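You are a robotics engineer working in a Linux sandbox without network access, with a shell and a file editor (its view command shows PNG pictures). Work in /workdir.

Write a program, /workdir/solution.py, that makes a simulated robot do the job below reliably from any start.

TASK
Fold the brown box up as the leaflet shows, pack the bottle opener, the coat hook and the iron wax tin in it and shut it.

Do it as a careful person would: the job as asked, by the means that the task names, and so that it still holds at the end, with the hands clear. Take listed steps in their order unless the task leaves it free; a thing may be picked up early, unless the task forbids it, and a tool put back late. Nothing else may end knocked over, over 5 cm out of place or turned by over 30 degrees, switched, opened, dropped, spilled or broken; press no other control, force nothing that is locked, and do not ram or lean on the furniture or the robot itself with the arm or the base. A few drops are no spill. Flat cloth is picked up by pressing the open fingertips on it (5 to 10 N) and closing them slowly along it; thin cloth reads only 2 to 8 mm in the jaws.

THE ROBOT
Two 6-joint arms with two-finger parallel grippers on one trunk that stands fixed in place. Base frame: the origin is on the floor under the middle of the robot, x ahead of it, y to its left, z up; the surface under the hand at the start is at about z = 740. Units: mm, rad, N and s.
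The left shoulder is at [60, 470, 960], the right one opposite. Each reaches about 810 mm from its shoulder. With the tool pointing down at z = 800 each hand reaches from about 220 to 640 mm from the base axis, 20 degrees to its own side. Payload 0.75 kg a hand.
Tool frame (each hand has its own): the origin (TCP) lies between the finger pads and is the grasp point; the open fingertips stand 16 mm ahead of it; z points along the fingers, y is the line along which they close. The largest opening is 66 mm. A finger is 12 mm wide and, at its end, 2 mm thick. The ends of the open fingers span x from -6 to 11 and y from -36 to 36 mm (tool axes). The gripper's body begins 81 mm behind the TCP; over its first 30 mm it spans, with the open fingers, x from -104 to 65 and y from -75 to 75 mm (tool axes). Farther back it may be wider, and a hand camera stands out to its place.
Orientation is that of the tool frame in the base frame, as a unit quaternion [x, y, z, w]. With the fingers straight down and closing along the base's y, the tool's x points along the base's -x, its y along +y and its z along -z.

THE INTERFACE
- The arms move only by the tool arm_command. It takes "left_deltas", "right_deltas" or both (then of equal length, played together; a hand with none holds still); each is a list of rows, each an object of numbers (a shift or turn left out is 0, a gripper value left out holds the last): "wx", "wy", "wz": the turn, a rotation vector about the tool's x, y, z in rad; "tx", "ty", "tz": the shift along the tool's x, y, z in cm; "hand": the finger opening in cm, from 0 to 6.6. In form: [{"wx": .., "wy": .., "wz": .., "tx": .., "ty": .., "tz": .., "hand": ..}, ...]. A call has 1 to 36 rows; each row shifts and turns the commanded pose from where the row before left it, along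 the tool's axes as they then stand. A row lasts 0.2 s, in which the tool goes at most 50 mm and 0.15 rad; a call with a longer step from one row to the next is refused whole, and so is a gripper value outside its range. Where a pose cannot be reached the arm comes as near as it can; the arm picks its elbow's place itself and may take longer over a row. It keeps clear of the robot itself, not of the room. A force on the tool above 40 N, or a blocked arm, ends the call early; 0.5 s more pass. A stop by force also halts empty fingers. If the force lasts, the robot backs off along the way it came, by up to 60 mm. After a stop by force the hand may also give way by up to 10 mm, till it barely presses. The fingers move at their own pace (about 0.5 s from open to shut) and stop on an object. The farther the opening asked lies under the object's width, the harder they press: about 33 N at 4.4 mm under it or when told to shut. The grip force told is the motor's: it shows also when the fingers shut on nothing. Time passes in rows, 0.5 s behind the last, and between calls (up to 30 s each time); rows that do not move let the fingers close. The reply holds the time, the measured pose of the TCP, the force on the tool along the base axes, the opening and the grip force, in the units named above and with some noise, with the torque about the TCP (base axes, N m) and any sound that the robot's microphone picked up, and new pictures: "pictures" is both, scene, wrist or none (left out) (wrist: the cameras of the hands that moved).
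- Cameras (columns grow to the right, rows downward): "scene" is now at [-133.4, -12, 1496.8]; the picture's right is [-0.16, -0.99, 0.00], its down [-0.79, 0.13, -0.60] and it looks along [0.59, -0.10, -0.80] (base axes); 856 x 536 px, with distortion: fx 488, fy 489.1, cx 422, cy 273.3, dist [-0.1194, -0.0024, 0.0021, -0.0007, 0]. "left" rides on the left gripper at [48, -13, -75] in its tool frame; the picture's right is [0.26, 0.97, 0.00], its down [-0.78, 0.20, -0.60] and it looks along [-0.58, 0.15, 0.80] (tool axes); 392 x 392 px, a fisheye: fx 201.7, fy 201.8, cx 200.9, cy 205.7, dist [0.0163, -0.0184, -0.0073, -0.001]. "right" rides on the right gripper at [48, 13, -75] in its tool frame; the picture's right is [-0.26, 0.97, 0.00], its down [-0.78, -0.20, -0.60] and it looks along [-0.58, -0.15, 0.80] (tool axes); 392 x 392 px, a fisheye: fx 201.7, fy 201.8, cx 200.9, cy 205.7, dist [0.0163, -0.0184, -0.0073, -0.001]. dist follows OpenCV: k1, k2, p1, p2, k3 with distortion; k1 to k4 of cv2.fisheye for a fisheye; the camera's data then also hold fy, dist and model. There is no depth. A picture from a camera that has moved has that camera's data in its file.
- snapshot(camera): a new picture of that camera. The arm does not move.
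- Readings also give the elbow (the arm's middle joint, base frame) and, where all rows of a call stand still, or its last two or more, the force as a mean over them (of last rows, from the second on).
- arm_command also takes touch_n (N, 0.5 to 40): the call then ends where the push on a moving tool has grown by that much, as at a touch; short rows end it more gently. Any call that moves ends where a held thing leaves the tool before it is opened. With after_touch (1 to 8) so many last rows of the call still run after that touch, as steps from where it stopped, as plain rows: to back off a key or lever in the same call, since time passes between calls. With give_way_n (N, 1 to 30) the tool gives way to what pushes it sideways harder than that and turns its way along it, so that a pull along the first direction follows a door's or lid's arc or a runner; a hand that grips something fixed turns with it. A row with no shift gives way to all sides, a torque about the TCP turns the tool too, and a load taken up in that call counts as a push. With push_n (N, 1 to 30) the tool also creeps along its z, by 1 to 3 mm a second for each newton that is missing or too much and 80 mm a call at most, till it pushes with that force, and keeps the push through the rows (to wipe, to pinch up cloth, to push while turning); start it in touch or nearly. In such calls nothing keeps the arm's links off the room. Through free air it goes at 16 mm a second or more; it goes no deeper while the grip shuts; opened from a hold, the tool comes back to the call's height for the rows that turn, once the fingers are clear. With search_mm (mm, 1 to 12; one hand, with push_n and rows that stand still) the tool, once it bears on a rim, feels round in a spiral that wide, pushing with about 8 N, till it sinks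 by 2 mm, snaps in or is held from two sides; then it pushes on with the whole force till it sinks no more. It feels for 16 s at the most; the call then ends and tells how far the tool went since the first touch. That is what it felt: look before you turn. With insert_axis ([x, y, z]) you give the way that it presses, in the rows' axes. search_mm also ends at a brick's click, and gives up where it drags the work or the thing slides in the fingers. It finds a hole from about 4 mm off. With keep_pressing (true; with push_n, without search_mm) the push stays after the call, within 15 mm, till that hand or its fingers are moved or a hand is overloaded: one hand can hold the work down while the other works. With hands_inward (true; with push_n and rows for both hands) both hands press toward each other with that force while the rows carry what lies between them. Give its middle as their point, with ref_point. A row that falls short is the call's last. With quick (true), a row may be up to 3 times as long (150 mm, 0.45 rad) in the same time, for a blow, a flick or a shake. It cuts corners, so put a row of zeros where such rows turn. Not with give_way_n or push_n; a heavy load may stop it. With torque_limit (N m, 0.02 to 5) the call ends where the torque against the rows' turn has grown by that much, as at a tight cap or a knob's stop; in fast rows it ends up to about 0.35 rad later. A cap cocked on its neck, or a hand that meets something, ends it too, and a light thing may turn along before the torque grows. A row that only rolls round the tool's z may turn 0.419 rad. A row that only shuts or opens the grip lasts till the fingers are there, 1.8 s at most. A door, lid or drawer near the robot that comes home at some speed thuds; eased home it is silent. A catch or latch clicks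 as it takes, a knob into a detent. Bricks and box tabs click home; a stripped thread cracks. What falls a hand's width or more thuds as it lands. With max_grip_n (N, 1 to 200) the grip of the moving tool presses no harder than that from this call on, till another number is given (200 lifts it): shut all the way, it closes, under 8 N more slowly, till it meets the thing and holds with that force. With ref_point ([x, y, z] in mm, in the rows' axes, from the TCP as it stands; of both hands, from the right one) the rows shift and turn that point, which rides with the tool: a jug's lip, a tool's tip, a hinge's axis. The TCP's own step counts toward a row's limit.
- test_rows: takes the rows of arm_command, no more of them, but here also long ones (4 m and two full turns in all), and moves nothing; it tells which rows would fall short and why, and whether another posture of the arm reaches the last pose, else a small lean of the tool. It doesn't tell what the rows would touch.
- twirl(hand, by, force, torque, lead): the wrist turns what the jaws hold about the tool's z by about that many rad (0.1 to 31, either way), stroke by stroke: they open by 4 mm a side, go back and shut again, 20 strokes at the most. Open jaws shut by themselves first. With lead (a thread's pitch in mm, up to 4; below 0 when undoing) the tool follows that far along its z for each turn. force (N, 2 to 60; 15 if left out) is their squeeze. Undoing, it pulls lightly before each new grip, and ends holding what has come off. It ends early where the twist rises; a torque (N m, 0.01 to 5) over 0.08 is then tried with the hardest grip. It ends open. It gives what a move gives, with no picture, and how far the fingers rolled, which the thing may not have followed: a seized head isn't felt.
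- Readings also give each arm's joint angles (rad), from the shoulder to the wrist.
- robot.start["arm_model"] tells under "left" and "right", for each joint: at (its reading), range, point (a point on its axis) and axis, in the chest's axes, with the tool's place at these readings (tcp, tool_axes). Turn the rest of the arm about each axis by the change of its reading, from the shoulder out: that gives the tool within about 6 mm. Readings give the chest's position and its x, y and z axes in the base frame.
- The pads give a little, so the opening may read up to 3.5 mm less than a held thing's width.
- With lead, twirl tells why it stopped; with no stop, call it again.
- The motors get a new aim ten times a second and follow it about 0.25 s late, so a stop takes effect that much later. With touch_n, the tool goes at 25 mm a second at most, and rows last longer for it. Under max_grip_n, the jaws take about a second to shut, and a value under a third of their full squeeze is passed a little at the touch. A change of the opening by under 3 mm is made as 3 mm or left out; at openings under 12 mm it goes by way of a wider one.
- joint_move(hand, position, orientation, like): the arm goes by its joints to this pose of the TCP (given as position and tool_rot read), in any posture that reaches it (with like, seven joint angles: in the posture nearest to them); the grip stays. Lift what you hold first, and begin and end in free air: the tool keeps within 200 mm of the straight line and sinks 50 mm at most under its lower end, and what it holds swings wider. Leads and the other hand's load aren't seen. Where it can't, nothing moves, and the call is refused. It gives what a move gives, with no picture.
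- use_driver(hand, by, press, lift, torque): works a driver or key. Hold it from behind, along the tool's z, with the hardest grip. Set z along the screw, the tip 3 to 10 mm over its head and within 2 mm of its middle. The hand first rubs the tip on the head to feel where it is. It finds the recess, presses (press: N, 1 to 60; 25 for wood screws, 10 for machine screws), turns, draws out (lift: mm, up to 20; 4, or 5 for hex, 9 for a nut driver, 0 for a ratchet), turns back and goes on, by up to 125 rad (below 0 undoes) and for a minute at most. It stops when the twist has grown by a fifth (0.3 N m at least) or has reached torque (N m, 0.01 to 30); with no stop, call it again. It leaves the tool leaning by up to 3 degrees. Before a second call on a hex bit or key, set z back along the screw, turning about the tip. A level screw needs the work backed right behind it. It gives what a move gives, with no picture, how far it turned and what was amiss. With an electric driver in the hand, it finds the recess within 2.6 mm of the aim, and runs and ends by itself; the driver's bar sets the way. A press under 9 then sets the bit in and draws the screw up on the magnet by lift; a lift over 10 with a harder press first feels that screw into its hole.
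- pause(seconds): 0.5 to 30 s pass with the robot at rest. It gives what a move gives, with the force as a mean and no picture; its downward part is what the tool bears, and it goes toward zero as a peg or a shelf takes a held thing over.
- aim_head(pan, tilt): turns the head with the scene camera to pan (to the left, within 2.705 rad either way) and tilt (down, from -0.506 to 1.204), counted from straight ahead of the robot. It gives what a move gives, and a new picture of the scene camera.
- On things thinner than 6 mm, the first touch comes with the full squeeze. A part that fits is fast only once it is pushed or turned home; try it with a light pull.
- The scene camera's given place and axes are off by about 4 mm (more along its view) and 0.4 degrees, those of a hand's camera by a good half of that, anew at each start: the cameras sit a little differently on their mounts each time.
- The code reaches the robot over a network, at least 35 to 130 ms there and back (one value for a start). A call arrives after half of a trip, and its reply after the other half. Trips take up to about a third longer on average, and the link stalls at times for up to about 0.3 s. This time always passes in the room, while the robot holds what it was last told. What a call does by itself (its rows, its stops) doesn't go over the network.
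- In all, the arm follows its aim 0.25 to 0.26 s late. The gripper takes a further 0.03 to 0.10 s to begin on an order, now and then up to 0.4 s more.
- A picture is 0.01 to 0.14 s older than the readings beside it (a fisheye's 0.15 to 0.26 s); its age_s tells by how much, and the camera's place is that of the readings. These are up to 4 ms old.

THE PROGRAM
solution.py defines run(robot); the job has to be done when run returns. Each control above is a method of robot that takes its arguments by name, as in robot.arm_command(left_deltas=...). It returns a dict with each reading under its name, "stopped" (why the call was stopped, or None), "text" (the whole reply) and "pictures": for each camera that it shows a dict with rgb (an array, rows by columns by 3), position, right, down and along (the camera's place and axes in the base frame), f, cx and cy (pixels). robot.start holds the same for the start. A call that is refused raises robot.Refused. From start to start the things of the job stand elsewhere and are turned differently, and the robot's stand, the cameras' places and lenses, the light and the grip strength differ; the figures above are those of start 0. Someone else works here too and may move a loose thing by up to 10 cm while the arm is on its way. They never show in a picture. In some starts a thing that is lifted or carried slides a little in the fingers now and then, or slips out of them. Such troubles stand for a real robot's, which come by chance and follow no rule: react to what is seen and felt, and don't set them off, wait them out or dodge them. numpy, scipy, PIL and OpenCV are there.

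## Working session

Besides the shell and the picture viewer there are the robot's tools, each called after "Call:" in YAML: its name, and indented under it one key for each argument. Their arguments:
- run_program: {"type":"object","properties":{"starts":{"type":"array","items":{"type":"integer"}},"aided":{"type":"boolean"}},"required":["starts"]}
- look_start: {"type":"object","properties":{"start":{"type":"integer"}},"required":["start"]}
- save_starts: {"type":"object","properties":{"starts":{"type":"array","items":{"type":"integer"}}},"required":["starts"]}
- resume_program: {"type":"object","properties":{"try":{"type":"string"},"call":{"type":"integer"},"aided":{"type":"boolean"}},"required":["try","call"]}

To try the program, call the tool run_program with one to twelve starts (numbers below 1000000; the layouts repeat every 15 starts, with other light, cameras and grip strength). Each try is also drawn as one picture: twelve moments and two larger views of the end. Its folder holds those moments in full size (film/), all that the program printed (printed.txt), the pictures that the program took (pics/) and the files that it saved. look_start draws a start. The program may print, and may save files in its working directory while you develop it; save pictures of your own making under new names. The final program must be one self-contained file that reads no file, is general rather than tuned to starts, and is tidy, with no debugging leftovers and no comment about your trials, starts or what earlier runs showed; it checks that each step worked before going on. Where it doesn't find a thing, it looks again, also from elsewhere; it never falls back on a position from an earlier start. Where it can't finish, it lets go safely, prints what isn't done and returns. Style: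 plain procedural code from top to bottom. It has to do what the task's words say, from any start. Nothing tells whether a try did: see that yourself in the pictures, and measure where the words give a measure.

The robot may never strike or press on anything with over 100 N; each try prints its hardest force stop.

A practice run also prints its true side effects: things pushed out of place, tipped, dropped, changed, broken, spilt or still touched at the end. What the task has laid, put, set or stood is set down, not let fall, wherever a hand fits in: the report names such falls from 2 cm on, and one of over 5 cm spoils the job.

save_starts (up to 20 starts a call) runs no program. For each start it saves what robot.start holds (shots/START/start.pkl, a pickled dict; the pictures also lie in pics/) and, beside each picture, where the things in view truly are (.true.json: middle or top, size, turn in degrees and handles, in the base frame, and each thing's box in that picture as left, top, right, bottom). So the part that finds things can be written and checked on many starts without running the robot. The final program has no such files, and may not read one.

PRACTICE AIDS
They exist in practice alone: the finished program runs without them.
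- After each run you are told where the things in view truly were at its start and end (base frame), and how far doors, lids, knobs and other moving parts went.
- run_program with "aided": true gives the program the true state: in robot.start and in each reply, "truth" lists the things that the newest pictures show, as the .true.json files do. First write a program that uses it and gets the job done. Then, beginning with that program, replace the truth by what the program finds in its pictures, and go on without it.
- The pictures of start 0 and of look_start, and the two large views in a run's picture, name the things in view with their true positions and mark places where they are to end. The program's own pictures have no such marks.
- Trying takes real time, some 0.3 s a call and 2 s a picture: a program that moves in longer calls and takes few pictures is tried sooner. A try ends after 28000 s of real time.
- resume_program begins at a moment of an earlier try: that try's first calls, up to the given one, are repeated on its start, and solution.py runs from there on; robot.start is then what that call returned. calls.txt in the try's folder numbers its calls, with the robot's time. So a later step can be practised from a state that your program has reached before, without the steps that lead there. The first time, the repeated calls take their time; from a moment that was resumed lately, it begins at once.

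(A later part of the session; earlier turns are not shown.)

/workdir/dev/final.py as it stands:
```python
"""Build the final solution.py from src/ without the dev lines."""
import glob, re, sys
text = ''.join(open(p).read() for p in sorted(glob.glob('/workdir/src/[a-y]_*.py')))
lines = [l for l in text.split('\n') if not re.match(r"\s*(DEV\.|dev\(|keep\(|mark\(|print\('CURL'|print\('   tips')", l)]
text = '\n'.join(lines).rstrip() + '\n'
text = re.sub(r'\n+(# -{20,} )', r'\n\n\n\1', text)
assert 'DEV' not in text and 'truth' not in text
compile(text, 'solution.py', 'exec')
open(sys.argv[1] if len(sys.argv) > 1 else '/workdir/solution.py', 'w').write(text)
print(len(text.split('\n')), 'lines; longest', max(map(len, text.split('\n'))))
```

```bash
cd /workdir && python3 dev/final.py && sed -n 1,330p solution.py
```

```text
1462 lines; longest 148
"""Fold the brown mailer box as its leaflet shows, pack the three things in it and shut it.

Lengths are in mm and angles in degrees, but joint angles in rad. The box's frame has its origin on the
table under the middle of the floor; u runs along the front wall, away from the robot, and v toward the lid.
"""
from contextlib import suppress
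from types import SimpleNamespace

import cv2
import numpy as np
from scipy.ndimage import map_coordinates
from scipy.spatial.transform import Rotation

TABLE = 740.0
CARD = 3.0
DOWN = np.diag([-1.0, 1.0, -1.0])

job = SimpleNamespace()
box = SimpleNamespace()
head = SimpleNamespace(name="scene")
left = SimpleNamespace(name="left", side=1)
right = SimpleNamespace(name="right", side=-1)


class Trouble(Exception):
    """A step did not work."""


# ---------------------------------------------------------------- geometry

def vec(*numbers):
    return np.array(numbers, float)


def spin(axis, rad):
    c, s = np.cos(rad), np.sin(rad)
    i, j = (axis + 1) % 3, (axis + 2) % 3
    turn = np.eye(3)
    turn[i, i] = turn[j, j] = c
    turn[j, i], turn[i, j] = s, -s
    return turn


def about_x(degrees):
    return spin(0, np.radians(degrees))


def about_y(degrees):
    return spin(1, np.radians(degrees))


def about_z(degrees):
    return spin(2, np.radians(degrees))


def turned(degrees):
    """The rotation with this rotation vector."""
    return cv2.Rodrigues(np.radians(np.asarray(degrees, float)))[0]


def turn_between(axes, other):
    """The rotation vector (rad) from one orientation to another, in the first one's axes."""
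    return Rotation.from_matrix(axes.T @ other).as_rotvec()


def blend(axes, other, part):
    return axes @ cv2.Rodrigues(part * turn_between(axes, other))[0]


def leaning(turn, to_x=0.0, to_y=0.0):
    """Fingers down and turned about the vertical, then the hand's top leant toward y and toward x."""
    return about_y(to_x) @ about_x(-to_y) @ about_z(turn) @ DOWN


# ---------------------------------------------------------------- the arms

ELBOW = vec(59.55, 0, 300)
UPPER_ARM, FOREARM, WRIST = np.linalg.norm(ELBOW), 300.0, 200.0
KINK = np.arctan2(ELBOW[0], ELBOW[2])
TOOL_AXES = np.array([[0.0, 0, 1], [0, 1, 0], [-1, 0, 0]])
REACH = 597.0
STIFFNESS = vec(60, 265, 227, 15, 40, 10) * 1000     # N mm / rad
OPEN = 66.0
# An arm's errors: six joint zeros, the shoulder's place and lean, its camera's place and turn.
ERROR_SPREAD = vec(1, 0.8, 0.8, 3, 3, 3, 4, 4, 3, 0.3, 0.3, 1.5, 1.5, 1.5, 0.25, 0.25, 0.25)


def press(newtons):
    return vec(0, 0, -newtons)


def shoulder(arm):
    return vec(60, 470 * arm.side, 960)


def chain(q):
    """From the shoulder: the tool's place and axes, and a point and the axis of each joint."""
    waist = spin(2, q[0])
    upper = waist @ spin(1, q[1])
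    fore = upper @ spin(1, q[2] - np.pi / 2)
    rolled = fore @ spin(0, q[3])
    hand = rolled @ spin(1, q[4]) @ spin(0, q[5])
    elbow = upper @ ELBOW
    wrist = elbow + FOREARM * fore[:, 0]
    points = np.array([np.zeros(3), np.zeros(3), elbow, wrist, wrist, wrist])
    axes = np.array([waist[:, 2], waist[:, 1], waist[:, 1], fore[:, 0], rolled[:, 1], hand[:, 0]])
    return wrist + WRIST * hand[:, 0], hand @ TOOL_AXES, points, axes


def unchain(place, axes):
    """The joint angles for a tool's pose given from the shoulder."""
    wrist = place - WRIST * axes[:, 2]
    span = min(np.linalg.norm(wrist), UPPER_ARM + FOREARM - 0.01)
    waist = np.arctan2(wrist[1], wrist[0])
    elbow = KINK + np.arccos((span ** 2 - UPPER_ARM ** 2 - FOREARM ** 2) / (2 * UPPER_ARM * FOREARM))
    lift = (np.arctan2(np.hypot(wrist[0], wrist[1]), wrist[2]) - KINK
            - np.arccos((span ** 2 + UPPER_ARM ** 2 - FOREARM ** 2) / (2 * UPPER_ARM * span)))
    m = (spin(2, waist) @ spin(1, lift + elbow - np.pi / 2)).T @ axes @ TOOL_AXES.T
    return vec(waist, lift, elbow, np.arctan2(m[1, 0], -m[2, 0]), np.arccos(np.clip(m[0, 0], -1, 1)),
               np.arctan2(m[0, 1], m[0, 2]))


def told_pose(arm, q):
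    """The tool's pose as the robot reckons it."""
    place, axes = chain(q)[:2]
    return place + shoulder(arm), axes


def true_pose(arm, q):
    place, axes = chain(q + np.radians(arm.error[:6]))[:2]
    lean = turned([*arm.error[9:11], 0])
    return shoulder(arm) + arm.error[6:9] + lean @ place, lean @ axes


def joints_for(arm, place, axes):
    """The joint readings at which the tool truly has this pose, or None if the arm cannot take it."""
    lean = turned([*arm.error[9:11], 0])
    place, axes = lean.T @ (place - shoulder(arm) - arm.error[6:9]), lean.T @ axes
    q = unchain(place, axes) - np.radians(arm.error[:6])
    if np.linalg.norm(place - WRIST * axes[:, 2]) > REACH or abs(q[3]) > 2.2 or not 0.12 < q[4] < 2.15 or abs(q[5]) > 2.98:
        return None
    return q


def read_joints(arm):
    axes = Rotation.from_quat(job.reply[arm.name + "_tool_rot"]).as_matrix()
    return unchain(job.reply[arm.name + "_position"] - shoulder(arm), axes)


def read_gap(arm):
    return job.reply[arm.name + "_finger_gap"]


def fingertip(finger, gap):
    """In the tool's frame, the inner edge of a finger's end (finger -1 or 1) or the point between them (0)."""
    return vec(2.5, finger * gap / 2, 16)


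def read_tip(arm, finger):
    place, axes = true_pose(arm, read_joints(arm))
    return place + axes @ fingertip(finger, read_gap(arm))


def tip_drop(axes):
    """How far the lowest corner of a leaning finger's end lies under its middle."""
    return 5.5 * abs(axes[2, 0]) + 2 * abs(axes[2, 1])


def tip_height(arm, q, finger, gap):
    place, axes = true_pose(arm, q)
    return (place + axes @ fingertip(finger, gap))[2] - tip_drop(axes) - TABLE


def home(arm):
    """Take the arm to its resting pose, from which its commanded pose is known."""
    place = vec(330, 400 * arm.side, 1000)
    job.reply = job.robot.joint_move(hand=arm.name, position=place.tolist(), orientation=[0, 1, 0, 0])
    arm.command = place, DOWN
    arm.q = arm.aim = unchain(place - shoulder(arm), DOWN)
    arm.way, arm.trim, arm.push = np.zeros(6), np.zeros(3), np.zeros(3)
    arm.gap = read_gap(arm)


def softness(q, way, push, tip):
    """How far beyond q the joints' command has to lie: for the arm's weight, its friction and the push."""
    place, axes, points, joint_axes = chain(q)
    torque = lambda at, force: np.cross(joint_axes, at - points) @ force
    load = (torque(place - 108 * axes[:, 2], press(1)) + torque(points[3], press(0.56))
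            + torque(points[2], press(0.94)) * vec(0, 1, 0, 0, 0, 0)) / 1000
    sag = vec(0, -1.7, -1.8, 0, 1.7, 0) - vec(0, 21.4, 19.5, 88, 62, 0) * load
    play = vec(5.7, 2.5, 6.3, 2, 1.3, 5) + vec(0, 11.2, 2.9, 0, 0, 0) * np.abs(load)
    return (sag + play * way) / 1000 + torque(place + axes @ tip, push) / STIFFNESS


def rows_to(arm, q, push, tip):
    """Rows that bring the soft joints to q while the tool's point `tip` presses with the force `push`."""
    place, axes = chain(q)[:2]
    aim = unchain(place + arm.trim, axes)
    arm.way = np.clip(arm.way + (aim - arm.aim) / 0.0007, -1, 1)
    arm.q, arm.aim, arm.push = q, aim, push
    begin, end = arm.command, told_pose(arm, aim + softness(aim, arm.way, push, tip))
    count = 1 + int(max(np.linalg.norm(end[0] - begin[0]) / 49, np.linalg.norm(turn_between(begin[1], end[1])) / 0.147))
    rows = []
    for part in np.arange(1, count + 1) / count:
        place, axes = begin[0] + part * (end[0] - begin[0]), blend(begin[1], end[1], part)
        step = *turn_between(arm.command[1], axes), *(arm.command[1].T @ (place - arm.command[0]) / 10)
        rows.append(dict(zip(("wx", "wy", "wz", "tx", "ty", "tz"), map(float, step))))
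        arm.command = place, axes
    return rows


def note(reply):
    job.reply = reply
    job.clicks += reply["text"].count("click")


def wait(seconds):
    note(job.robot.pause(seconds=seconds))


def command_anew(arm):
    """Give both arms' commanded poses again, and this one's gap."""
    for each in (left, right):
        note(job.robot.joint_move(hand=each.name, position=each.command[0].tolist(),
                                  orientation=Rotation.from_matrix(each.command[1]).as_quat().tolist()))
        if job.reply["stopped"]:
            return
    note(job.robot.arm_command(**{arm.name + "_deltas": [dict(hand=float(arm.gap) / 10), {}]}))


def send(arm, rows, **options):
    """Play the rows. A stop makes the measured poses the commanded ones; it is harmless where card slid out of the fingers."""
    for first in range(0, len(rows), 36):
        note(job.robot.arm_command(**{arm.name + "_deltas": rows[first:first + 36]}, **options))
        for _ in range(6):
            if "left the tool" in (job.reply["stopped"] or "") and len(rows) - first <= 36:
                command_anew(arm)
        if job.reply["stopped"] or "measured one" in job.reply["text"] or "out of reach" in job.reply["text"]:
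            for each in (left, right):
                each.q = each.aim = read_joints(each)
                each.command = told_pose(each, each.q)
            raise Trouble(f"the {arm.name} arm was stopped on its way")


def send_both(left_rows, right_rows):
    count = max(len(left_rows), len(right_rows))
    send(left, (left_rows + [{}] * count)[:count], right_deltas=(right_rows + [{}] * count)[:count])


def learn_trim(arm):
    """After a move through free air: make up for a part of what the hand fell short."""
    short = chain(arm.q)[0] - chain(read_joints(arm))[0]
    arm.trim = arm.trim + 0.4 * np.clip(short, -3, 3)


def plan(arm, stops, finger=0, pace=10.0):
    """Rows that lead a fingertip in straight lines, `pace` mm to the row, through stops that give any of
    its place `at`, the tool's `axes`, the `gap` and the force `push`."""
    place, axes = true_pose(arm, arm.q)
    now = dict(at=place + axes @ fingertip(finger, arm.gap), axes=axes, gap=arm.gap, push=arm.push)
    poses = []
    for stop in stops:
        goal = {**now, **stop}
        count = 1 + int(max(np.linalg.norm(goal["at"] - now["at"]) / pace, abs(goal["gap"] - now["gap"]) / max(pace, 3.01),
                            np.linalg.norm(turn_between(now["axes"], goal["axes"])) / min(0.125, 0.014 * pace)))
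        for part in np.arange(1, count + 1) / count:
            at, gap, push = (now[key] + part * (goal[key] - now[key]) for key in ("at", "gap", "push"))
            axes = blend(now["axes"], goal["axes"], part)
            q = joints_for(arm, at - axes @ fingertip(finger, gap), axes)
            if q is None:
                raise Trouble(f"the {arm.name} hand cannot reach {at.round()}")
            poses.append((q, push, gap))
        now = goal
    rows, sent_gap = [], arm.gap
    for q, push, gap in poses:
        rows += rows_to(arm, q, push, fingertip(finger, gap))
    # The fingers are quicker than the arm, so they get their orders one row later.
    if now["gap"] != arm.gap:
        rows.append({})
    for row, (_, _, gap) in zip(rows[-len(poses):], poses):
        if gap != sent_gap and (min(abs(gap - now["gap"]), abs(gap - sent_gap)) >= 3 or gap == now["gap"]):
            row["hand"], sent_gap = float(gap) / 10, gap
    arm.gap = now["gap"]
    return rows


def move(arm, *stops, finger=0, pace=10.0, **options):
    send(arm, plan(arm, stops, finger, pace), **options)


def swing(arm, at, axes, gap=None, finger=0):
    """Go through free air by the joints."""
    gap = arm.gap if gap is None else gap
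    begin, end = arm.q, joints_for(arm, at - axes @ fingertip(finger, gap), axes)
    if end is None:
        raise Trouble(f"the {arm.name} hand cannot reach {at.round()}")
    poses = [chain(begin + part * (end - begin))[:2] for part in np.linspace(0, 1, 11)]
    count = 1 + int(10 * max(max(np.linalg.norm(b[0] - a[0]) / 42, np.linalg.norm(turn_between(a[1], b[1])) / 0.135)
                             for a, b in zip(poses, poses[1:])))
    rows = []
    for part in [*np.arange(1, count) / count, 1 - 0.3 / count, 1]:
        rows += rows_to(arm, begin + part * (end - begin), np.zeros(3), np.zeros(3))
    if gap != arm.gap:
        rows[0]["hand"], arm.gap = float(gap) / 10, gap
    send(arm, rows)
    learn_trim(arm)


def least_lean(arm, poses, least=0):
    """The least lean toward the arm's own side at which it reaches all of poses(lean), each (fingertips' place, axes)."""
    for lean in range(least, 42, 2):
        if all(joints_for(arm, at - axes @ fingertip(0, 0) + vec(3, -5 * arm.side, 0), axes) is not None
               for at, axes in poses(lean * arm.side)):
            return lean * arm.side
    raise Trouble(f"the box is out of the {arm.name} hand's reach")


def rise(arm, by, **stop):
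    place, axes = true_pose(arm, arm.q)
    move(arm, dict(at=place + axes @ fingertip(0, 0) - by * axes[:, 2], push=np.zeros(3), **stop), pace=30)


def park(arm):
    at = vec(330, 400 * arm.side, 984)
    if np.linalg.norm(read_tip(arm, 0) - at) > 40:
        swing(arm, at, DOWN, OPEN)


def withdraw():
    """Set down what is being carried, let go, draw both hands back and take them to their resting poses."""
```

```bash
cd /workdir && sed -n 330,700p solution.py
```

```text
    """Set down what is being carried, let go, draw both hands back and take them to their resting poses."""
    if job.carrying:
        rows = int(np.clip((read_tip(right, 0)[2] - TABLE) / 5, 1, 36))
        note(job.robot.arm_command(right_deltas=[dict(tz=0.5)] * rows, touch_n=15))
        job.carrying = False
    for arm in (right, left):
        height = job.reply[arm.name + "_position"][2] - TABLE
        back = [dict(tz=-2.5)] * int(np.clip((170 - height) / 25, 0, 5))
        note(job.robot.arm_command(**{arm.name + "_deltas": [dict(hand=min(read_gap(arm) + 24, OPEN) / 10), {}, {}] + back}))
    for arm in (right, left):
        home(arm)


# ---------------------------------------------------------------- the box

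HALF_LENGTH, HALF_WIDTH, WALL = 91.5, 76.6, 49.0
EAR_CREASE, WING_CREASE = 73.3, 87.0
LID_CREASE, FLAP_CREASE, TOP_CREASE, INNER_CREASE = 125.5, 268.5, -125.6, -132.4
SIDE_END, INNER_END, WING_END, FLAP_END = 140.0, -177.7, 126.8, 307.7


def make_panels():
    """For each panel: its parent, a point on its crease and the way across it, and its outline on the flat blank."""
    def both_halves(points):
        return points + [(-u, v) for u, v in points[::-1]]

    panels = {
        "floor": (None, None, None, both_halves([(HALF_LENGTH, -HALF_WIDTH), (HALF_LENGTH, HALF_WIDTH)])),
        "front": ("floor", (0, -HALF_WIDTH), (0, -1), both_halves([(HALF_LENGTH, TOP_CREASE), (HALF_LENGTH, -HALF_WIDTH)])),
        "top": ("front", (0, TOP_CREASE), (0, -1), both_halves([(88, INNER_CREASE), (88, TOP_CREASE)])),
        "inner": ("top", (0, INNER_CREASE), (0, -1),
                  both_halves([(31.5, INNER_END), (33, -180.5), (67, -180.5), (68.5, INNER_END), (86, INNER_END), (88, INNER_CREASE)])),
        "back": ("floor", (0, HALF_WIDTH), (0, 1), both_halves([(HALF_LENGTH, HALF_WIDTH), (HALF_LENGTH, LID_CREASE)])),
        "lid": ("back", (0, LID_CREASE), (0, 1), both_halves([(WING_CREASE, LID_CREASE), (WING_CREASE, FLAP_CREASE)])),
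        "flap": ("lid", (0, FLAP_CREASE), (0, 1), both_halves([(81, FLAP_CREASE), (70, FLAP_END)])),
    }
    for name, s in (("near", -1), ("far", 1)):
        side = [(HALF_LENGTH, -EAR_CREASE), (SIDE_END, -EAR_CREASE), (SIDE_END, EAR_CREASE), (HALF_LENGTH, EAR_CREASE)]
        ear = [(94.7, EAR_CREASE), (137.8, EAR_CREASE), (137.8, 110.5), (127.3, 130.3), (94.7, 130.3)]
        wing = [(WING_CREASE, 130), (105, 141.7), (118, 158.5), (WING_END, 177), (WING_END, 246.7), (WING_CREASE, 260)]
        panels[name] = "floor", (s * HALF_LENGTH, 0), (s, 0), [(s * u, v) for u, v in side]
        panels[name + " wing"] = "lid", (s * WING_CREASE, 0), (s, 0), [(s * u, v) for u, v in wing]
        for end, t in (("front", -1), ("back", 1)):
            panels[f"{name} {end} ear"] = name, (0, t * EAR_CREASE), (0, t), [(s * u, t * v) for u, v in ear]
    return panels


def make_rims():
    """Points along the panels' outlines: the panel's number, the point, the way along, and whether it is a corner."""
    rows = []
    for number, (*_, outline) in enumerate(PANELS.values()):
        corners = np.array(outline, float)
        for a, b in zip(corners, np.roll(corners, -1, 0)):
            length = np.linalg.norm(b - a)
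            for s in [0, *np.linspace(3, length - 3, max(0, int(length / 4) - 1))]:
                rows.append((number, *(a + (b - a) * s / length), *((b - a) / length), s == 0))
    rows = np.array(rows)
    return rows[:, 0].astype(int), rows[:, 1:3], rows[:, 3:5], rows[:, 5] > 0


PANELS = make_panels()
NUMBER = {name: number for number, name in enumerate(PANELS)}
RIM_PANEL, RIM_POINT, RIM_WAY, RIM_CORNER = make_rims()


def panel_frames(folds):
    """Axes and origins that take the flat blank's points to where its panels stand."""
    axes, origins = [about_z(box.pose[2])], [vec(box.pose[0], box.pose[1], TABLE)]
    for (parent, crease, across, _), fold in zip(list(PANELS.values())[1:], folds[1:]):
        pivot, turn = vec(*crease, CARD / 2), turned(fold * vec(across[1], -across[0], 0))
        origins.append(origins[NUMBER[parent]] + axes[NUMBER[parent]] @ (pivot - turn @ pivot))
        axes.append(axes[NUMBER[parent]] @ turn)
    return np.array(axes), np.array(origins)


def rim_points():
    """The outlines' points on the card's outer and inner face, and their ways, in the base frame."""
    axes, origins = panel_frames(box.folds)
    axes = axes[RIM_PANEL]
    outer = origins[RIM_PANEL] + np.einsum("nij,nj->ni", axes[:, :, :2], RIM_POINT)
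    return np.stack([outer, outer + CARD * axes[:, :, 2]]), np.einsum("nij,nj->ni", axes[:, :, :2], RIM_WAY)


def on_box(u, v, z):
    return vec(box.pose[0], box.pose[1], TABLE) + about_z(box.pose[2]) @ vec(u, v, z)


def box_axes(turn, to_u=0.0, to_v=0.0):
    return about_z(box.pose[2]) @ leaning(turn, to_u, to_v)


def on_panel(name, u, v, off, folds):
    """Where a point of the flat blank lies, `off` mm off the card's outer face, with these creases folded anew."""
    axes, origins = panel_frames([folds.get(panel, fold) for panel, fold in zip(PANELS, box.folds)])
    return origins[NUMBER[name]] + axes[NUMBER[name]] @ vec(u, v, -off)


def fold_of(name):
    return box.folds[NUMBER[name]]


def set_folds(folds):
    for name, fold in folds.items():
        box.folds[NUMBER[name]] = fold


# ---------------------------------------------------------------- seeing

HEAD_SPREAD = vec(5, 5, 8, 0.5, 0.5, 0.5)
WORK_AREA = 250, 600, -150, 400


def make_view(picture, arm=None):
    """A picture with its camera, which is the head's or an arm's."""
    view = SimpleNamespace(
        arm=arm, q=read_joints(arm) if arm else None, gap=read_gap(arm) if arm else None,
        rgb=cv2.GaussianBlur(picture["rgb"].astype(np.float32), (0, 0), 0.6),
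        place=np.array(picture["position"], float), axes=np.array([picture[k] for k in ("right", "down", "along")], float).T,
        focal=vec(picture["f"], picture["fy"]), middle=vec(picture["cx"], picture["cy"]), lens=picture["dist"])
    classify(view)
    return view


def classify(view):
    """Map how warm and how bright the view is, and where it shows card and where the blue table."""
    owner, red, blue = view.arm or head, view.rgb[..., 0], view.rgb[..., 2]
    view.tone = (red - blue - owner.cast * (red + blue)) / (red + blue + 20)
    view.bright = view.rgb.mean(2) * owner.gain
    view.clear = clear_of_fingers(view)
    washed_out_card = (red > 246) & (blue < red - 5)
    view.card = view.clear & (view.tone > 0.06) & (view.bright > 50)
    view.table = view.clear & ~washed_out_card & (view.tone < -0.06 + 0.085 * np.clip((view.bright - 70) / 70, 0, 1))


def balance(views):
    """Make up for a camera's colour cast and exposure, by its views of the blank and the table around it."""
    owner, tones, brights = views[0].arm or head, [], []
    for view in views:
        tone, bright = (from_above(view, image, 4, TABLE, WORK_AREA)[0] for image in (view.tone, view.bright * view.clear))
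        lit = bright > 0.7 * np.percentile(bright, 95)
        tones, brights = [*tones, *tone[lit]], [*brights, *bright[lit]]
    owner.cast += 1.06 * (np.mean(np.percentile(tones, (12, 88))) - 0.04)
    owner.gain *= 185 / np.median(brights)
    for view in views:
        classify(view)


def snapshot(arm=None):
    name = (arm or head).name
    return make_view(job.robot.snapshot(camera=name)["pictures"][name], arm)


def look_from(arm, at, axes):
    swing(arm, at, axes, OPEN)
    wait(0.5)
    return snapshot(arm)


def camera(view):
    """Where the view's camera truly was."""
    place, axes, error = view.place, view.axes, head.error
    if view.arm:
        (told_place, told_axes), (tool_place, tool_axes) = told_pose(view.arm, view.q), true_pose(view.arm, view.q)
        turn = tool_axes @ told_axes.T
        place, axes, error = tool_place + turn @ (place - told_place), turn @ axes, view.arm.error[11:]
    return place + axes @ error[:3], axes @ turned(error[3:])


def project(view, points):
    place, axes = camera(view)
    local, k = (points - place) @ axes, view.lens
    if view.arm:
        radius = np.linalg.norm(local[..., :2], axis=-1, keepdims=True) + 1e-9
        angle = np.minimum(np.arctan2(radius, local[..., 2:]), 1.3)
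        flat = local[..., :2] / radius * angle * np.polyval([k[3], k[2], k[1], k[0], 1], angle ** 2)
    else:
        x, y = local[..., 0] / local[..., 2], local[..., 1] / local[..., 2]
        r2 = np.minimum(x * x + y * y, 2.0)
        gain = np.polyval([k[4], k[1], k[0], 1], r2)
        flat = np.stack([x * gain + 2 * k[2] * x * y + k[3] * (r2 + 2 * x * x),
                         y * gain + 2 * k[3] * x * y + k[2] * (r2 + 2 * y * y)], -1)
    return flat * view.focal + view.middle


def clear_of_fingers(view):
    """The part of a picture that a hand's fingers and its lens's rim leave free."""
    clear = (view.bright > 5).astype(np.uint8)
    if view.arm:
        place, axes = true_pose(view.arm, view.q)
        for finger in (-1, 1):
            corners = [(2 + x * (7 + 0.33 * depth), finger * (view.gap / 2 + y), 18 - depth)
                       for depth in (0, 30, 60, 85) for x in (-1, 1) for y in (0.1 * depth - 2, 5 + 0.45 * depth)]
            cv2.fillConvexPoly(clear, cv2.convexHull(project(view, place + np.array(corners) @ axes.T).astype(np.int32)), 0)
    return clear > 0


def sample(image, pixels, order=0):
    return map_coordinates(image.astype(np.float32, copy=False), [pixels[..., 1], pixels[..., 0]], order=order)


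def silhouette(view):
    """The part of the picture that the box should cover."""
    mask, pixels = np.zeros(view.tone.shape, np.uint8), project(view, rim_points()[0])
    for number in range(len(PANELS)):
        outer, inner = np.round(16 * pixels[:, RIM_PANEL == number]).astype(np.int32)
        for face in (outer, inner, (outer + inner) // 2):
            cv2.fillPoly(mask, [face.copy()], 1, shift=4)
    return mask


def match_rims(view, reach):
    """Where the box's silhouette meets the table, within `reach` pixels of where it should:
    the outline's points (face and number), the pixels found and the ways out of the box."""
    points, ways = rim_points()
    pixels = project(view, points)
    along = project(view, points[0] + ways) - pixels[0]
    out = along[:, ::-1] * vec(1, -1) / (np.linalg.norm(along, axis=1, keepdims=True) + 1e-9)
    mask, middle = silhouette(view), pixels.mean(0)
    clear = 2.5 + np.abs(((pixels[1] - middle) * out).sum(1, keepdims=True))
    ahead, behind = sample(mask, middle + clear * out), sample(mask, middle - clear * out)
    number = np.nonzero((ahead != behind) & ~RIM_CORNER & (np.linalg.norm(along, axis=1) > 0.15))[0]
    out = (out * (behind - ahead)[:, None])[number]
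    face = (((pixels[1] - pixels[0])[number] * out).sum(1) > 0).astype(int)
    steps = np.arange(-reach - 3, reach + 3.1, 0.5)
    line = pixels[face, number][:, None] + steps[:, None] * out[:, None]
    tone = sample(view.tone, line, 1)
    fall, steps = tone[:, 4:-6] - tone[:, 6:-4], steps[5:-5]
    edge = (tone[:, :-10] > 0.05) & (tone[:, :-10] - tone[:, 10:] > 0.09) & (sample(view.table, line[:, 10:]) > 0)
    best = np.argmax(edge * fall * (1 - 0.5 * np.abs(steps) / (reach + 1)), 1)
    rows = np.nonzero((best > 0) & (best < len(steps) - 1))[0]
    before, peak, after = (fall[rows, best[rows] + k] for k in (-1, 0, 1))
    shift = steps[best[rows]] + 0.5 * np.clip(0.5 * (before - after) / np.minimum(before - 2 * peak + after, -1e-6), -1, 1)
    return (face[rows], number[rows]), pixels[face, number][rows] + shift[:, None] * out[rows], out[rows]


def fit(views, unknowns, reaches, touches=()):
    """Adjust the unknowns, each (array, index, spread), till the box's silhouette fits the views and the
    touches, each (arm, joints, finger, gap), lie on the card. Gives the number of outline points that fit."""
    spread = vec(*(unknown[2] for unknown in unknowns))
    change = np.zeros(len(unknowns))

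    def misses():
        points = rim_points()[0]
        return np.concatenate([[tip_height(*touch) - CARD for touch in touches]] +
                              [((project(view, points[which]) - found) * out).sum(1)
                               for view, (which, found, out) in zip(views, matches)])

    for reach in reaches:
        matches = [match_rims(view, reach) for view in views]
        miss, slopes = misses(), []
        for array, index, _ in unknowns:
            array[index] += 0.01
            slopes.append((misses() - miss) / 0.01)
            array[index] -= 0.01
        slopes, step, scale = np.array(slopes), np.zeros(len(unknowns)), 0.2 + 0.15 * reach
        for _ in range(4):
            weight = 1 / (scale ** 2 + (miss + step @ slopes) ** 2) / 6
            weight[:len(touches)] = 8
            weighted = slopes * weight
            step = -np.linalg.solve(weighted @ slopes.T + np.diag(spread ** -2), weighted @ miss + change / spread ** 2)
        change += step
        for (array, index, _), by in zip(unknowns, step):
            array[index] += by
    return int((np.abs(misses()) < 0.8).sum())


def unknown(array, spreads):
    return [(array, index, spread) for index, spread in enumerate(spreads)]


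def from_above(view, image, step, height, area):
    """The picture laid on a level area (least and most x, least and most y), with rows along x, and each cell's place."""
    x, y = np.meshgrid(np.arange(*area[:2], step), np.arange(*area[2:], step), indexing="ij")
    places = np.stack([x, y, np.full(x.shape, height)], -1)
    return sample(image, project(view, places), 1), places


def around(place, by):
    return place[0] - by, place[0] + by, place[1] - by, place[1] + by


def search_box(view):
    """Try the box's silhouette, turned every way, all over the table in the head's picture."""
    step, size, guess = 4.0, 81, box.pose[:2].copy()
    likeness, places = from_above(view, view.card.astype(np.float32) - view.table, step, TABLE, (60, 820, -360, 700))
    likeness = cv2.copyMakeBorder(likeness, size, size - 1, size, size - 1, cv2.BORDER_CONSTANT)
    matches = []
    for turn in range(-75, 76, 3):
        box.pose[:] = *guess, turn
        shape = from_above(view, silhouette(view), step, TABLE, around(guess - 0.01, step * size - 0.1))[0]
        margin = cv2.dilate(shape, np.ones((9, 9), np.uint8)) - shape
        score = cv2.matchTemplate(likeness, shape - margin, cv2.TM_CCORR) / (shape.sum() + margin.sum())
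        matches.append((score.max(), *places[np.unravel_index(score.argmax(), score.shape)][:2], turn))
    box.pose[:] = max(matches)[1:]


def scan_fold(views, name):
    """Take the angle of a crease at which the box's silhouette covers the most card and the least table."""
    scores = []
    for angle in range(0, 121, 4):
        set_folds({name: angle})
        masks = [silhouette(view) > 0 for view in views]
        scores.append(sum(view.card[mask].sum() - view.table[mask].sum() for view, mask in zip(views, masks)))
    set_folds({name: 4 * np.argmax(scores)})


def locate(*arms, folds=()):
    """Measure anew, from the head and these hands, where the box stands and how far the named creases are folded."""
    wait(0.5)
    views, before, fits = [snapshot()] + [snapshot(arm) for arm in arms], box.folds.copy(), []
    for again in (False, True):
        if again:
            box.folds[:] = before
            search_box(views[0])
        count = fit(views, unknown(box.pose, (10, 10, 5)), (14, 9, 6, 4, 3, 2))
        if folds:
            for name in folds:
                scan_fold(views, name)
            count = fit(views, unknown(box.pose, (5, 5, 3)) + [(box.folds, NUMBER[name], 5) for name in folds], (5, 4, 3, 2))
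        mask = silhouette(views[0]) > 0
        table, card = views[0].table[mask].mean(), views[0].card[mask].mean()
        if table < 0.1 and card > 0.4 and count > 75:
            fits.append((count, tuple(box.pose), tuple(box.folds)))
            if table < 0.022 and count > 110:
                break
    if not fits:
        box.folds[:] = before
        raise Trouble("the box is not to be seen")
    _, box.pose[:], box.folds[:] = max(fits)
    return views


# ---------------------------------------------------------------- getting ready

HEAD_AIMS = [(0.05, 0.98), (0.3, 0.9), (-0.2, 0.9)]
# Poses over the blank for the left hand (mirrored for the right): x, y, height, turn, lean toward x and y.
SURVEY = [(340, 160, 120, 80, 0, 8), (400, 110, 100, 20, -18, 20), (330, 40, 80, -40, 15, 10), (400, 200, 90, -90, 12, -10),
          (390, 60, 120, -140, -15, 26), (350, 130, 70, -190, 0, 0), (420, 150, 60, -100, -25, 6)]


def find_blank():
    """Clear the head's view and aim it, here and there if need be, till it sees the blank."""
    for arm in (left, right):
        home(arm)
    for pan, tilt in HEAD_AIMS:
        note(job.robot.aim_head(pan=pan, tilt=tilt))
        view = snapshot()
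        balance([view])
        place, axes = camera(view)
        # The blank's shape is drawn as the middle of the picture would show it, and sought all over the table.
        box.pose[:2] = (place + axes[:, 2] * (TABLE - place[2]) / axes[2, 2])[:2]
        search_box(view)
        with suppress(Trouble):
            locate()
            return
    raise Trouble("the blank is not to be seen")


def touch_card(arm, at, axes, finger):
    """Feel for the card with one fingertip."""
    swing(arm, at + vec(0, 0, 40), axes, OPEN, finger)
    move(arm, dict(at=at + vec(0, 0, 12)), finger=finger)
    learn_trim(arm)
    for height in range(8, -14, -2):
        move(arm, dict(at=at + vec(0, 0, height)), finger=finger, pace=1.5)
        if read_tip(arm, finger)[2] - at[2] - height > 3:
            touch = arm, read_joints(arm), finger, read_gap(arm)
            rise(arm, 50)
            return touch
    raise Trouble(f"the {arm.name} hand does not feel the blank")
```

```bash
cd /workdir && sed -n 700,1060p solution.py
```

```text
def check_unmoved():
    before = box.pose.copy()
    locate()
    if np.abs(box.pose - before).max() > 8:
        raise Trouble("the blank has been moved")


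def survey(arm):
    """Learn where the hand truly is, from its camera's views of the flat blank and a touch."""
    arm.error[:] = 0
    views = locate()
    for x, y, height, turn, to_x, to_y in SURVEY:
        at = vec(x, y if arm is left else 90 - 0.7 * y, TABLE + height)
        pose = lambda lean: [(at, leaning(turn * arm.side, to_x, lean))]
        views.append(look_from(arm, *pose(least_lean(arm, pose, to_y))[0]))
    balance(views[1:])
    rise(arm, 40)
    check_unmoved()
    unknowns = unknown(arm.error, ERROR_SPREAD)
    if arm is left:
        unknowns += unknown(box.pose, (10, 10, 3)) + unknown(head.error, HEAD_SPREAD)
    fit(views, unknowns, (30, 30, 22, 15, 10, 6, 4, 3, 2))
    at = on_box(-50, 50 if arm is left else -150, CARD)
    pose = lambda lean: [(at, box_axes(-90 * arm.side, 8, lean))]
    touch = touch_card(arm, *pose(least_lean(arm, pose))[0], arm.side)
    park(arm)
    count = fit(views, unknowns, (4, 3, 2, 2), [touch])
    check_unmoved()
    if count < 400:
        raise Trouble(f"the {arm.name} hand's pictures do not fit the blank")


def hold_down(arm, u, v, turn, least, force=18, height=CARD, poses=()):
    """Press the fingertips on card that lies level. Gives their places for these further poses of the box."""
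    way = [vec(x, y, TABLE) + about_z(yaw) @ vec(u, v, height) for x, y, yaw in (box.pose, *poses)]
    axes = leaning(turn, 0, least_lean(arm, lambda lean: [(at, leaning(turn, 0, lean)) for at in way], least))
    way = [at + vec(0, 0, tip_drop(axes)) for at in way]
    swing(arm, way[0] + vec(0, 0, 90), axes, 4.0)
    move(arm, dict(at=way[0] + vec(0, 0, 12)), pace=20)
    learn_trim(arm)
    move(arm, dict(at=way[0]), dict(push=press(force)), pace=4)
    return way


def let_up(arm):
    move(arm, dict(at=read_tip(arm, 0) + vec(0, 0, 4), push=press(0)))
    rise(arm, 90)


def drag_blank(goal):
    """Press both hands on the flat blank, and slide it."""
    poses = np.linspace(box.pose, goal, 35)[1:]
    park(right)
    ways = hold_down(left, 0, 150, 90, 0, 10, poses=poses), hold_down(right, 0, -150, -90, 10, 10, poses=poses)
    send_both(*(plan(arm, [dict(at=at, push=press(10) + 3 * (at - before) / np.linalg.norm(at - before))
                           for before, at in zip(way, way[1:])], pace=40) for arm, way in zip((left, right), ways)))
    box.pose[:] = goal
    let_up(right)
    park(right)
    let_up(left)


def carry_box(goal):
    """Take the box by its near side, clear of a lid that stands upright, and slide it."""
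    def grip(fold):
        along = -40 if fold_of("back") + fold_of("lid") > 70 else 0
        return dict(at=on_panel("near", -HALF_LENGTH - 26, along, -CARD / 2, dict(near=fold)), axes=box_axes(-90))

    begin = grip(fold_of("near"))
    park(right)
    swing(left, begin["at"] + vec(0, 0, 75), begin["axes"], 44.0)
    move(left, begin, pace=20)
    learn_trim(left)
    move(left, dict(gap=0.0), max_grip_n=15)
    box.pose[:] = goal
    move(left, grip(90), pace=12)
    move(left, dict(gap=24.0))
    rise(left, 75)


def place_box(x, y, turn=0, slack=12):
    """See that the box stands at this place."""
    for attempt in range(5):
        miss = vec(x, y, turn) - box.pose
        if np.linalg.norm(miss[:2]) < slack + 2 * attempt and abs(miss[2]) < (slack + 2 * attempt) / 3.5:
            return
        slide = drag_blank if fold_of("near") < 65 else carry_box
        slide(vec(x, y, turn) + 0.6 * (attempt > 1) * np.clip(miss, (-15, -15, -5), (15, 15, 5)))
        locate(left)
    raise Trouble("the box does not slide to its place")


# ---------------------------------------------------------------- folding

def curl(name, along, length, squeeze):
    """Pin the level card inside a crease with one left finger, take the edge beyond the crease with the other one and
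    roll the hand. That lifts the panel; one that is lifted already can be squeezed right over."""
    _, crease, (du, dv), _ = PANELS[name]
    pin, turn, fold = -(du + dv), -90 * abs(du), fold_of(name)
    roll, force = 43 if squeeze else 36 if name == "top" else 47, 18 if du < 0 else 22
    inset = min(62 - length * np.cos(np.radians(max(fold - 6, 0))), 28 if fold > 70 else 22)
    at = on_box(crease[0] - inset * du + along * abs(dv), crease[1] - inset * dv + along * abs(du), CARD)
    inward, axis = about_z(box.pose[2]) @ vec(-du, -dv, 0), about_z(box.pose[2]) @ vec(dv, -du, 0)

    def rolled(angle, lean):
        return turned(axis * angle) @ box_axes(turn, -abs(lean * dv), lean * abs(du))

    def roll_hand(*stops, **options):
        left.gap = read_gap(left)
        move(left, *(dict(at=at, axes=rolled(angle, lean), **stop) for angle, stop in stops), finger=pin, **options)

    lean = least_lean(left, lambda lean: [(at - rolled(angle, lean) @ vec(0, 33 * pin, 0), rolled(angle, lean)) for angle in (-6, roll + 5)])
    at[2] += 5.5 * np.sin(np.radians(abs(lean)))
    swing(left, at + vec(0, 0, 85) - 5 * inward, rolled(5, lean), OPEN, pin)
    move(left, dict(at=at + vec(0, 0, 8) - 5 * inward, axes=rolled(-1, lean)), finger=pin, pace=20)
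    learn_trim(left)
    move(left, dict(at=at + vec(0, 0, 4)), finger=pin, pace=4)
    move(left, dict(at=at), dict(push=press(20) + 2 * inward * squeeze), finger=pin, pace=4)
    try:
        if not squeeze:
            # A flat panel's edge is only as high as the card is thick: the outer finger is lowered till the table bears it.
            torques = []
            for angle in np.arange(-1.6, -5.5, -0.4 if fold < 15 else -4):
                move(left, dict(at=at, axes=rolled(angle, lean)), finger=pin)
                torques.append(axis @ job.reply["left_ft_torque"])
                if torques[-1] - min(torques[-3:]) > 0.22 and read_tip(left, pin)[2] - read_tip(left, -pin)[2] > 2:
                    break
            # The fingers close no farther than the roll needs, lest the inner one slide into the crease.
            send(left, [dict(hand=(length + 2 + inset / 4 - max(fold, 0) / 6) / 10)] + [{}] * 4, max_grip_n=11)
            at += inward * min((read_tip(left, pin) - at) @ inward + 4, 0)
            roll_hand((angle + 1.5, dict(push=press(force + 3) + inward)), pace=1)
            roll_hand((14, {}), (roll, dict(push=press(force - 6) + inward)), pace=2 if fold < 15 else 6)
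        else:
            send(left, [dict(hand=(inset + 18) / 10)] + [{}] * 5, max_grip_n=6)
            roll_hand((roll / 2, {}), pace=4)
            roll_hand((roll, dict(push=press(force - 6) + 2 * inward)), pace=4)
            before, least = OPEN + 3, max(inset - 15, 7.5)
            while least + 3 < read_gap(left) < before - 2:
                before = read_gap(left)
                roll_hand((roll, dict(gap=max(before - 9, least))), max_grip_n=10)
            if inset < 25 and read_gap(left) < 24:
                roll_hand((roll + 5, dict(gap=2.0, push=press(force - 11) + 2 * inward)), max_grip_n=20)
        wait(8 if squeeze else 4)
    finally:
        # The crease can clamp a leaning fingertip, so the hand leaves the card upright; it ends aslant, to see the panel.
        left.gap = read_gap(left)
        move(left, dict(at=at, push=press(7)), dict(gap=OPEN), dict(axes=rolled(1, lean), push=press(4)),
             dict(at=at + vec(0, 0, 8), push=press(0)), finger=pin, pace=7, max_grip_n=15)
        move(left, dict(at=at + vec(0, 0, 8) - 90 * rolled(roll / 2, lean)[:, 2], axes=rolled(roll / 2, lean)), finger=pin, pace=30)


def fold_over(name, along, length, goal, place):
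    """With the box at this place, curl a panel in strokes till it stays folded by `goal` degrees."""
    for stroke in range(12):
        if fold_of(name) < goal:
            locate(left, folds=[name])
        fold = fold_of(name)
        if fold >= goal - max(stroke - 5, 0) * (goal > 50):
            return
        place_box(*place, slack=28 if stroke and fold > 15 else 14)
        curl(name, along + 4 * ((stroke + 1) % 3 - 1), length, fold > 30 and goal > 50)
    raise Trouble(f"the {name} panel does not stay folded")


def check_held(name):
    if read_gap(left) < 1.2:
        raise Trouble(f"the {name} is not between the fingers")


def fold_ear(s, t, furthest):
    """Take an ear between the fingers, turn it in far beyond square and let it set."""
    side = "far" if s > 0 else "near"
    name = f"{side} {'back' if t > 0 else 'front'} ear"
    tilt, rest = 90, 0.63 * (furthest - 10)
    if fold_of(name) >= rest:
        return

    def pose(angle, tilt, lean):
        at = on_panel(name, s * (HALF_LENGTH + 30), t * (EAR_CREASE + 42), -CARD / 2, {name: angle, side: tilt})
        return at, box_axes(s * t * (angle - 90), 0, lean)

    def reached(angle, tilt):
        return dict(zip(("at", "axes"), pose(angle, tilt, least_lean(left, lambda lean: [pose(angle, tilt, lean)]))))

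    # Folding a side may have bent its ears back. An ear that is missed is sought at another angle next time.
    guess = fold_of(name) - 10
    set_folds({name: (guess + 10) % 160 - 40})
    begin = reached(guess, fold_of(side))
    way = [reached(angle, tilt) for angle in np.linspace(guess, furthest, 11)]
    swing(left, begin["at"] - 60 * begin["axes"][:, 2], begin["axes"], 62.0)
    move(left, begin, pace=20)
    learn_trim(left)
    move(left, dict(gap=0.0), max_grip_n=12)
    check_held(name)
    move(left, *way, pace=9)
    wait(7)
    check_held(name)
    move(left, *(reached(angle, 90) for angle in np.linspace(furthest, rest, 6)[1:]), pace=9)
    move(left, dict(gap=20.0))
    rise(left, 60)
    set_folds({name: rest})


def reach_in(arm, at, axes, gap, finger, back):
    """Bring a fingertip down beside its place, `back` mm (box axes) from it, and then to it."""
    before = at + about_z(box.pose[2]) @ vec(*back)
    swing(arm, before + vec(0, 0, 85), axes, gap, finger)
    move(arm, dict(at=before + vec(0, 0, 8)), finger=finger, pace=20)
    learn_trim(arm)
    move(arm, dict(at=before), dict(at=at), finger=finger, pace=4)


def roll_front():
    """Push the front wall upright, roll the inner wall over the ears with the upper finger and squeeze the two together."""
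    def straddle(v, height, inner_v, inner_height, force):
        v = min(v + 7 * curled, -76.5)
        span = vec(inner_v - v, inner_height - height)
        roll = np.degrees(np.arctan2(span[1], span[0]))
        return dict(at=on_box(0, v, height), axes=box_axes(0, lean * max(1 - roll / 45, 0), -roll), gap=np.linalg.norm(span),
                    push=press(force) + about_z(box.pose[2]) @ vec(0, 1 + 4 * curled, 0))

    # Once it has been rolled, the inner wall stays curled under the upper finger, and the lower one has to do the pushing.
    curled = fold_of("top") > 40
    set_folds(dict(top=52, inner=40))
    lean = least_lean(right, lambda lean: [(on_box(0, 12 - HALF_WIDTH, 15), box_axes(0, lean, 0))])
    begin = straddle(-165, 27, -140, 76, 0)
    reach_in(right, begin["at"], begin["axes"], begin["gap"], -1, (0, -30, 0))
    move(right, *(straddle(*stop) for stop in ((-150, 27, -125, 79, 0), (-130, 27, -105, 85, 0), (-108, 29, -84, 88, 0),
                                              (-92, 29, -66, 86, 0.3), (-85, 28, -51, 78, 0.6))), finger=-1, pace=4, max_grip_n=20)
    for stop in ((-83, 28, -42, 67, 1), (-81.5, 27, -38, 53, 1.5), (-80.5, 25, -37, 39, 2.5), (-80, 22, -40, 29, 3), (-79.5, 18, -45.5, 21, 3),
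                 (-79, 15, -54, 15, 3)):
        move(right, straddle(*stop), finger=-1, pace=4)
        if read_tip(right, 1)[2] > TABLE + stop[3] + 28:
            raise Trouble("the inner wall is caught on the ears")
    move(right, dict(gap=4), max_grip_n=40)
    # Rocking the hand walks the tabs over the floor to their slots.
    for stroke, roll in enumerate((6, -3) * 10):
        right.gap = read_gap(right)
        if right.gap < 9.5 and stroke > 1:
            break
        move(right, dict(at=on_box(0, -HALF_WIDTH - 2.5, 15), axes=box_axes(0, lean, -roll), push=press(1)), finger=-1, pace=4)
    # The grip is eased, and the inner finger strokes the tabs down into the slots.
    move(right, dict(at=on_box(0, -HALF_WIDTH - 2.5, 15), axes=box_axes(0, lean, 0), push=press(1)), finger=-1, pace=4)
    wait(2)
    send(right, [dict(hand=0)] + [{}] * 6, max_grip_n=8)
    move(right, dict(at=on_box(0, -HALF_WIDTH - 2.5, 10), push=press(8)), finger=-1, pace=2)
    move(right, dict(at=on_box(0, -HALF_WIDTH - 2.5, 6), push=press(12)), finger=-1, pace=2)
    right.gap = read_gap(right)
    move(right, dict(push=press(0)), dict(gap=min(right.gap + 18, OPEN)), max_grip_n=20)
    rise(right, 80)


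def fold_sides():
    fold_over("near", 10, 48.5, 87, (392, 190))
    fold_over("far", 10, 48.5, 87, (365, 215, 2))


def fold_ears():
    """The front and rear wall can only rise past ears that stay square by themselves."""
    locate(left)
    place_box(372, 115)
    for s in (1, -1):
        hold_down(right, -45 * s, -168, -90, 30)
        fold_ear(s, -1, 148)
        fold_ear(s, 1, 158)
        let_up(right)
    park(right)


def raise_front():
    """Curl the inner wall's edge off the table, slide a finger under it and stand the whole wall up."""
    job.clicks = 0
    fold_over("top", 5, 52, 11, (365, 170))
    place_box(365, 170, slack=28)
    hold_down(left, 0, 30, 90, 30)
    way = [on_box(0, -155, 12), on_box(0, -140, 26)] + [on_panel("front", 0, -HALF_WIDTH - 58, 0, dict(front=angle)) for angle in range(40, 91, 10)]
    reach_in(right, on_box(0, -166, 3.5), box_axes(0, 0, -45), OPEN, -1, (0, -26, 0))
    for at in way:
        move(right, dict(at=at, push=about_z(box.pose[2]) @ vec(0, 1.2, 0)), finger=-1, pace=5)
    wait(5)
    move(right, *(dict(at=at, push=press(0)) for at in way[:1:-1]), finger=-1)
    rise(right, 80)
    park(right)
    let_up(left)
    set_folds(dict(front=50))
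    locate(left, folds=["front"])
    if fold_of("front") < 30:
        set_folds(dict(top=0))
        raise Trouble("the front wall does not stay up")


def lock_front():
    """The wall is locked once its tabs have clicked and it stands by itself."""
    locate(left)
    place_box(368, 100)
    hold_down(left, 0, 42, 90, 30)
    roll_front()
    park(right)
    let_up(left)
    set_folds({"front": 90, "top": 82, "inner": 97, "near": 89, "far": 89, "near front ear": 90, "far front ear": 90})
    locate(left, folds=["front"])
    if fold_of("front") < 80:
        set_folds(dict(front=52, top=52, inner=40))
        job.clicks = 0
        raise Trouble("the front wall does not stand")
    set_folds(dict(front=90))
    for u in (0, -50, 50):
        if job.clicks < 2:
            hold_down(left, u, -70.5, 90, 4, 22, WALL + 3.5)
            wait(2)
            let_up(left)
    if job.clicks < 2:
        raise Trouble("the front wall's tabs are not home")


# ---------------------------------------------------------------- the lid

LID_PLACE = 385, 90, -2


def lead(name, grip, folds, stops, force):
    """Take a panel in the left hand where grip(*folds) says, and lead it through stops, each such folds and the
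    seconds that they are held for. The last one is where it should stay."""
    begin = grip(*folds)
    swing(left, begin["at"] - 70 * begin["axes"][:, 2], begin["axes"], 56.0)
    move(left, begin, pace=20)
    learn_trim(left)
    move(left, dict(gap=0.0), max_grip_n=force)
    check_held(name)
    for *goal, seconds in stops:
        move(left, *(grip(*between) for between in np.linspace(folds, goal, 9)[1:]), pace=12)
        wait(seconds)
        check_held(name)
        folds = goal
    move(left, dict(gap=30.0, push=press(0)))
    rise(left, 70)


def check_lid_up():
    locate(folds=["back"])
    if fold_of("back") < 27:
        raise Trouble("the rear wall does not stay up")


def raise_back():
    """Tip the tray up by its front wall, so that the table folds the rear wall against it, and set it down again."""
    def grip(tilt):
        turn = about_z(box.pose[2]) @ about_x(-tilt)
        return dict(at=on_box(0, HALF_WIDTH, CARD / 2) + turn @ vec(0, 3.5 - 2 * HALF_WIDTH, 27), axes=box_axes(0, 0, tilt),
                    push=press(tilt / 40))

    locate(left, folds=["back"])
    place_box(*LID_PLACE)
    lead("front wall", grip, [0], [(90, 7), (0, 0.5)], 30)
    park(left)
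    set_folds(dict(back=37))
    check_lid_up()
```

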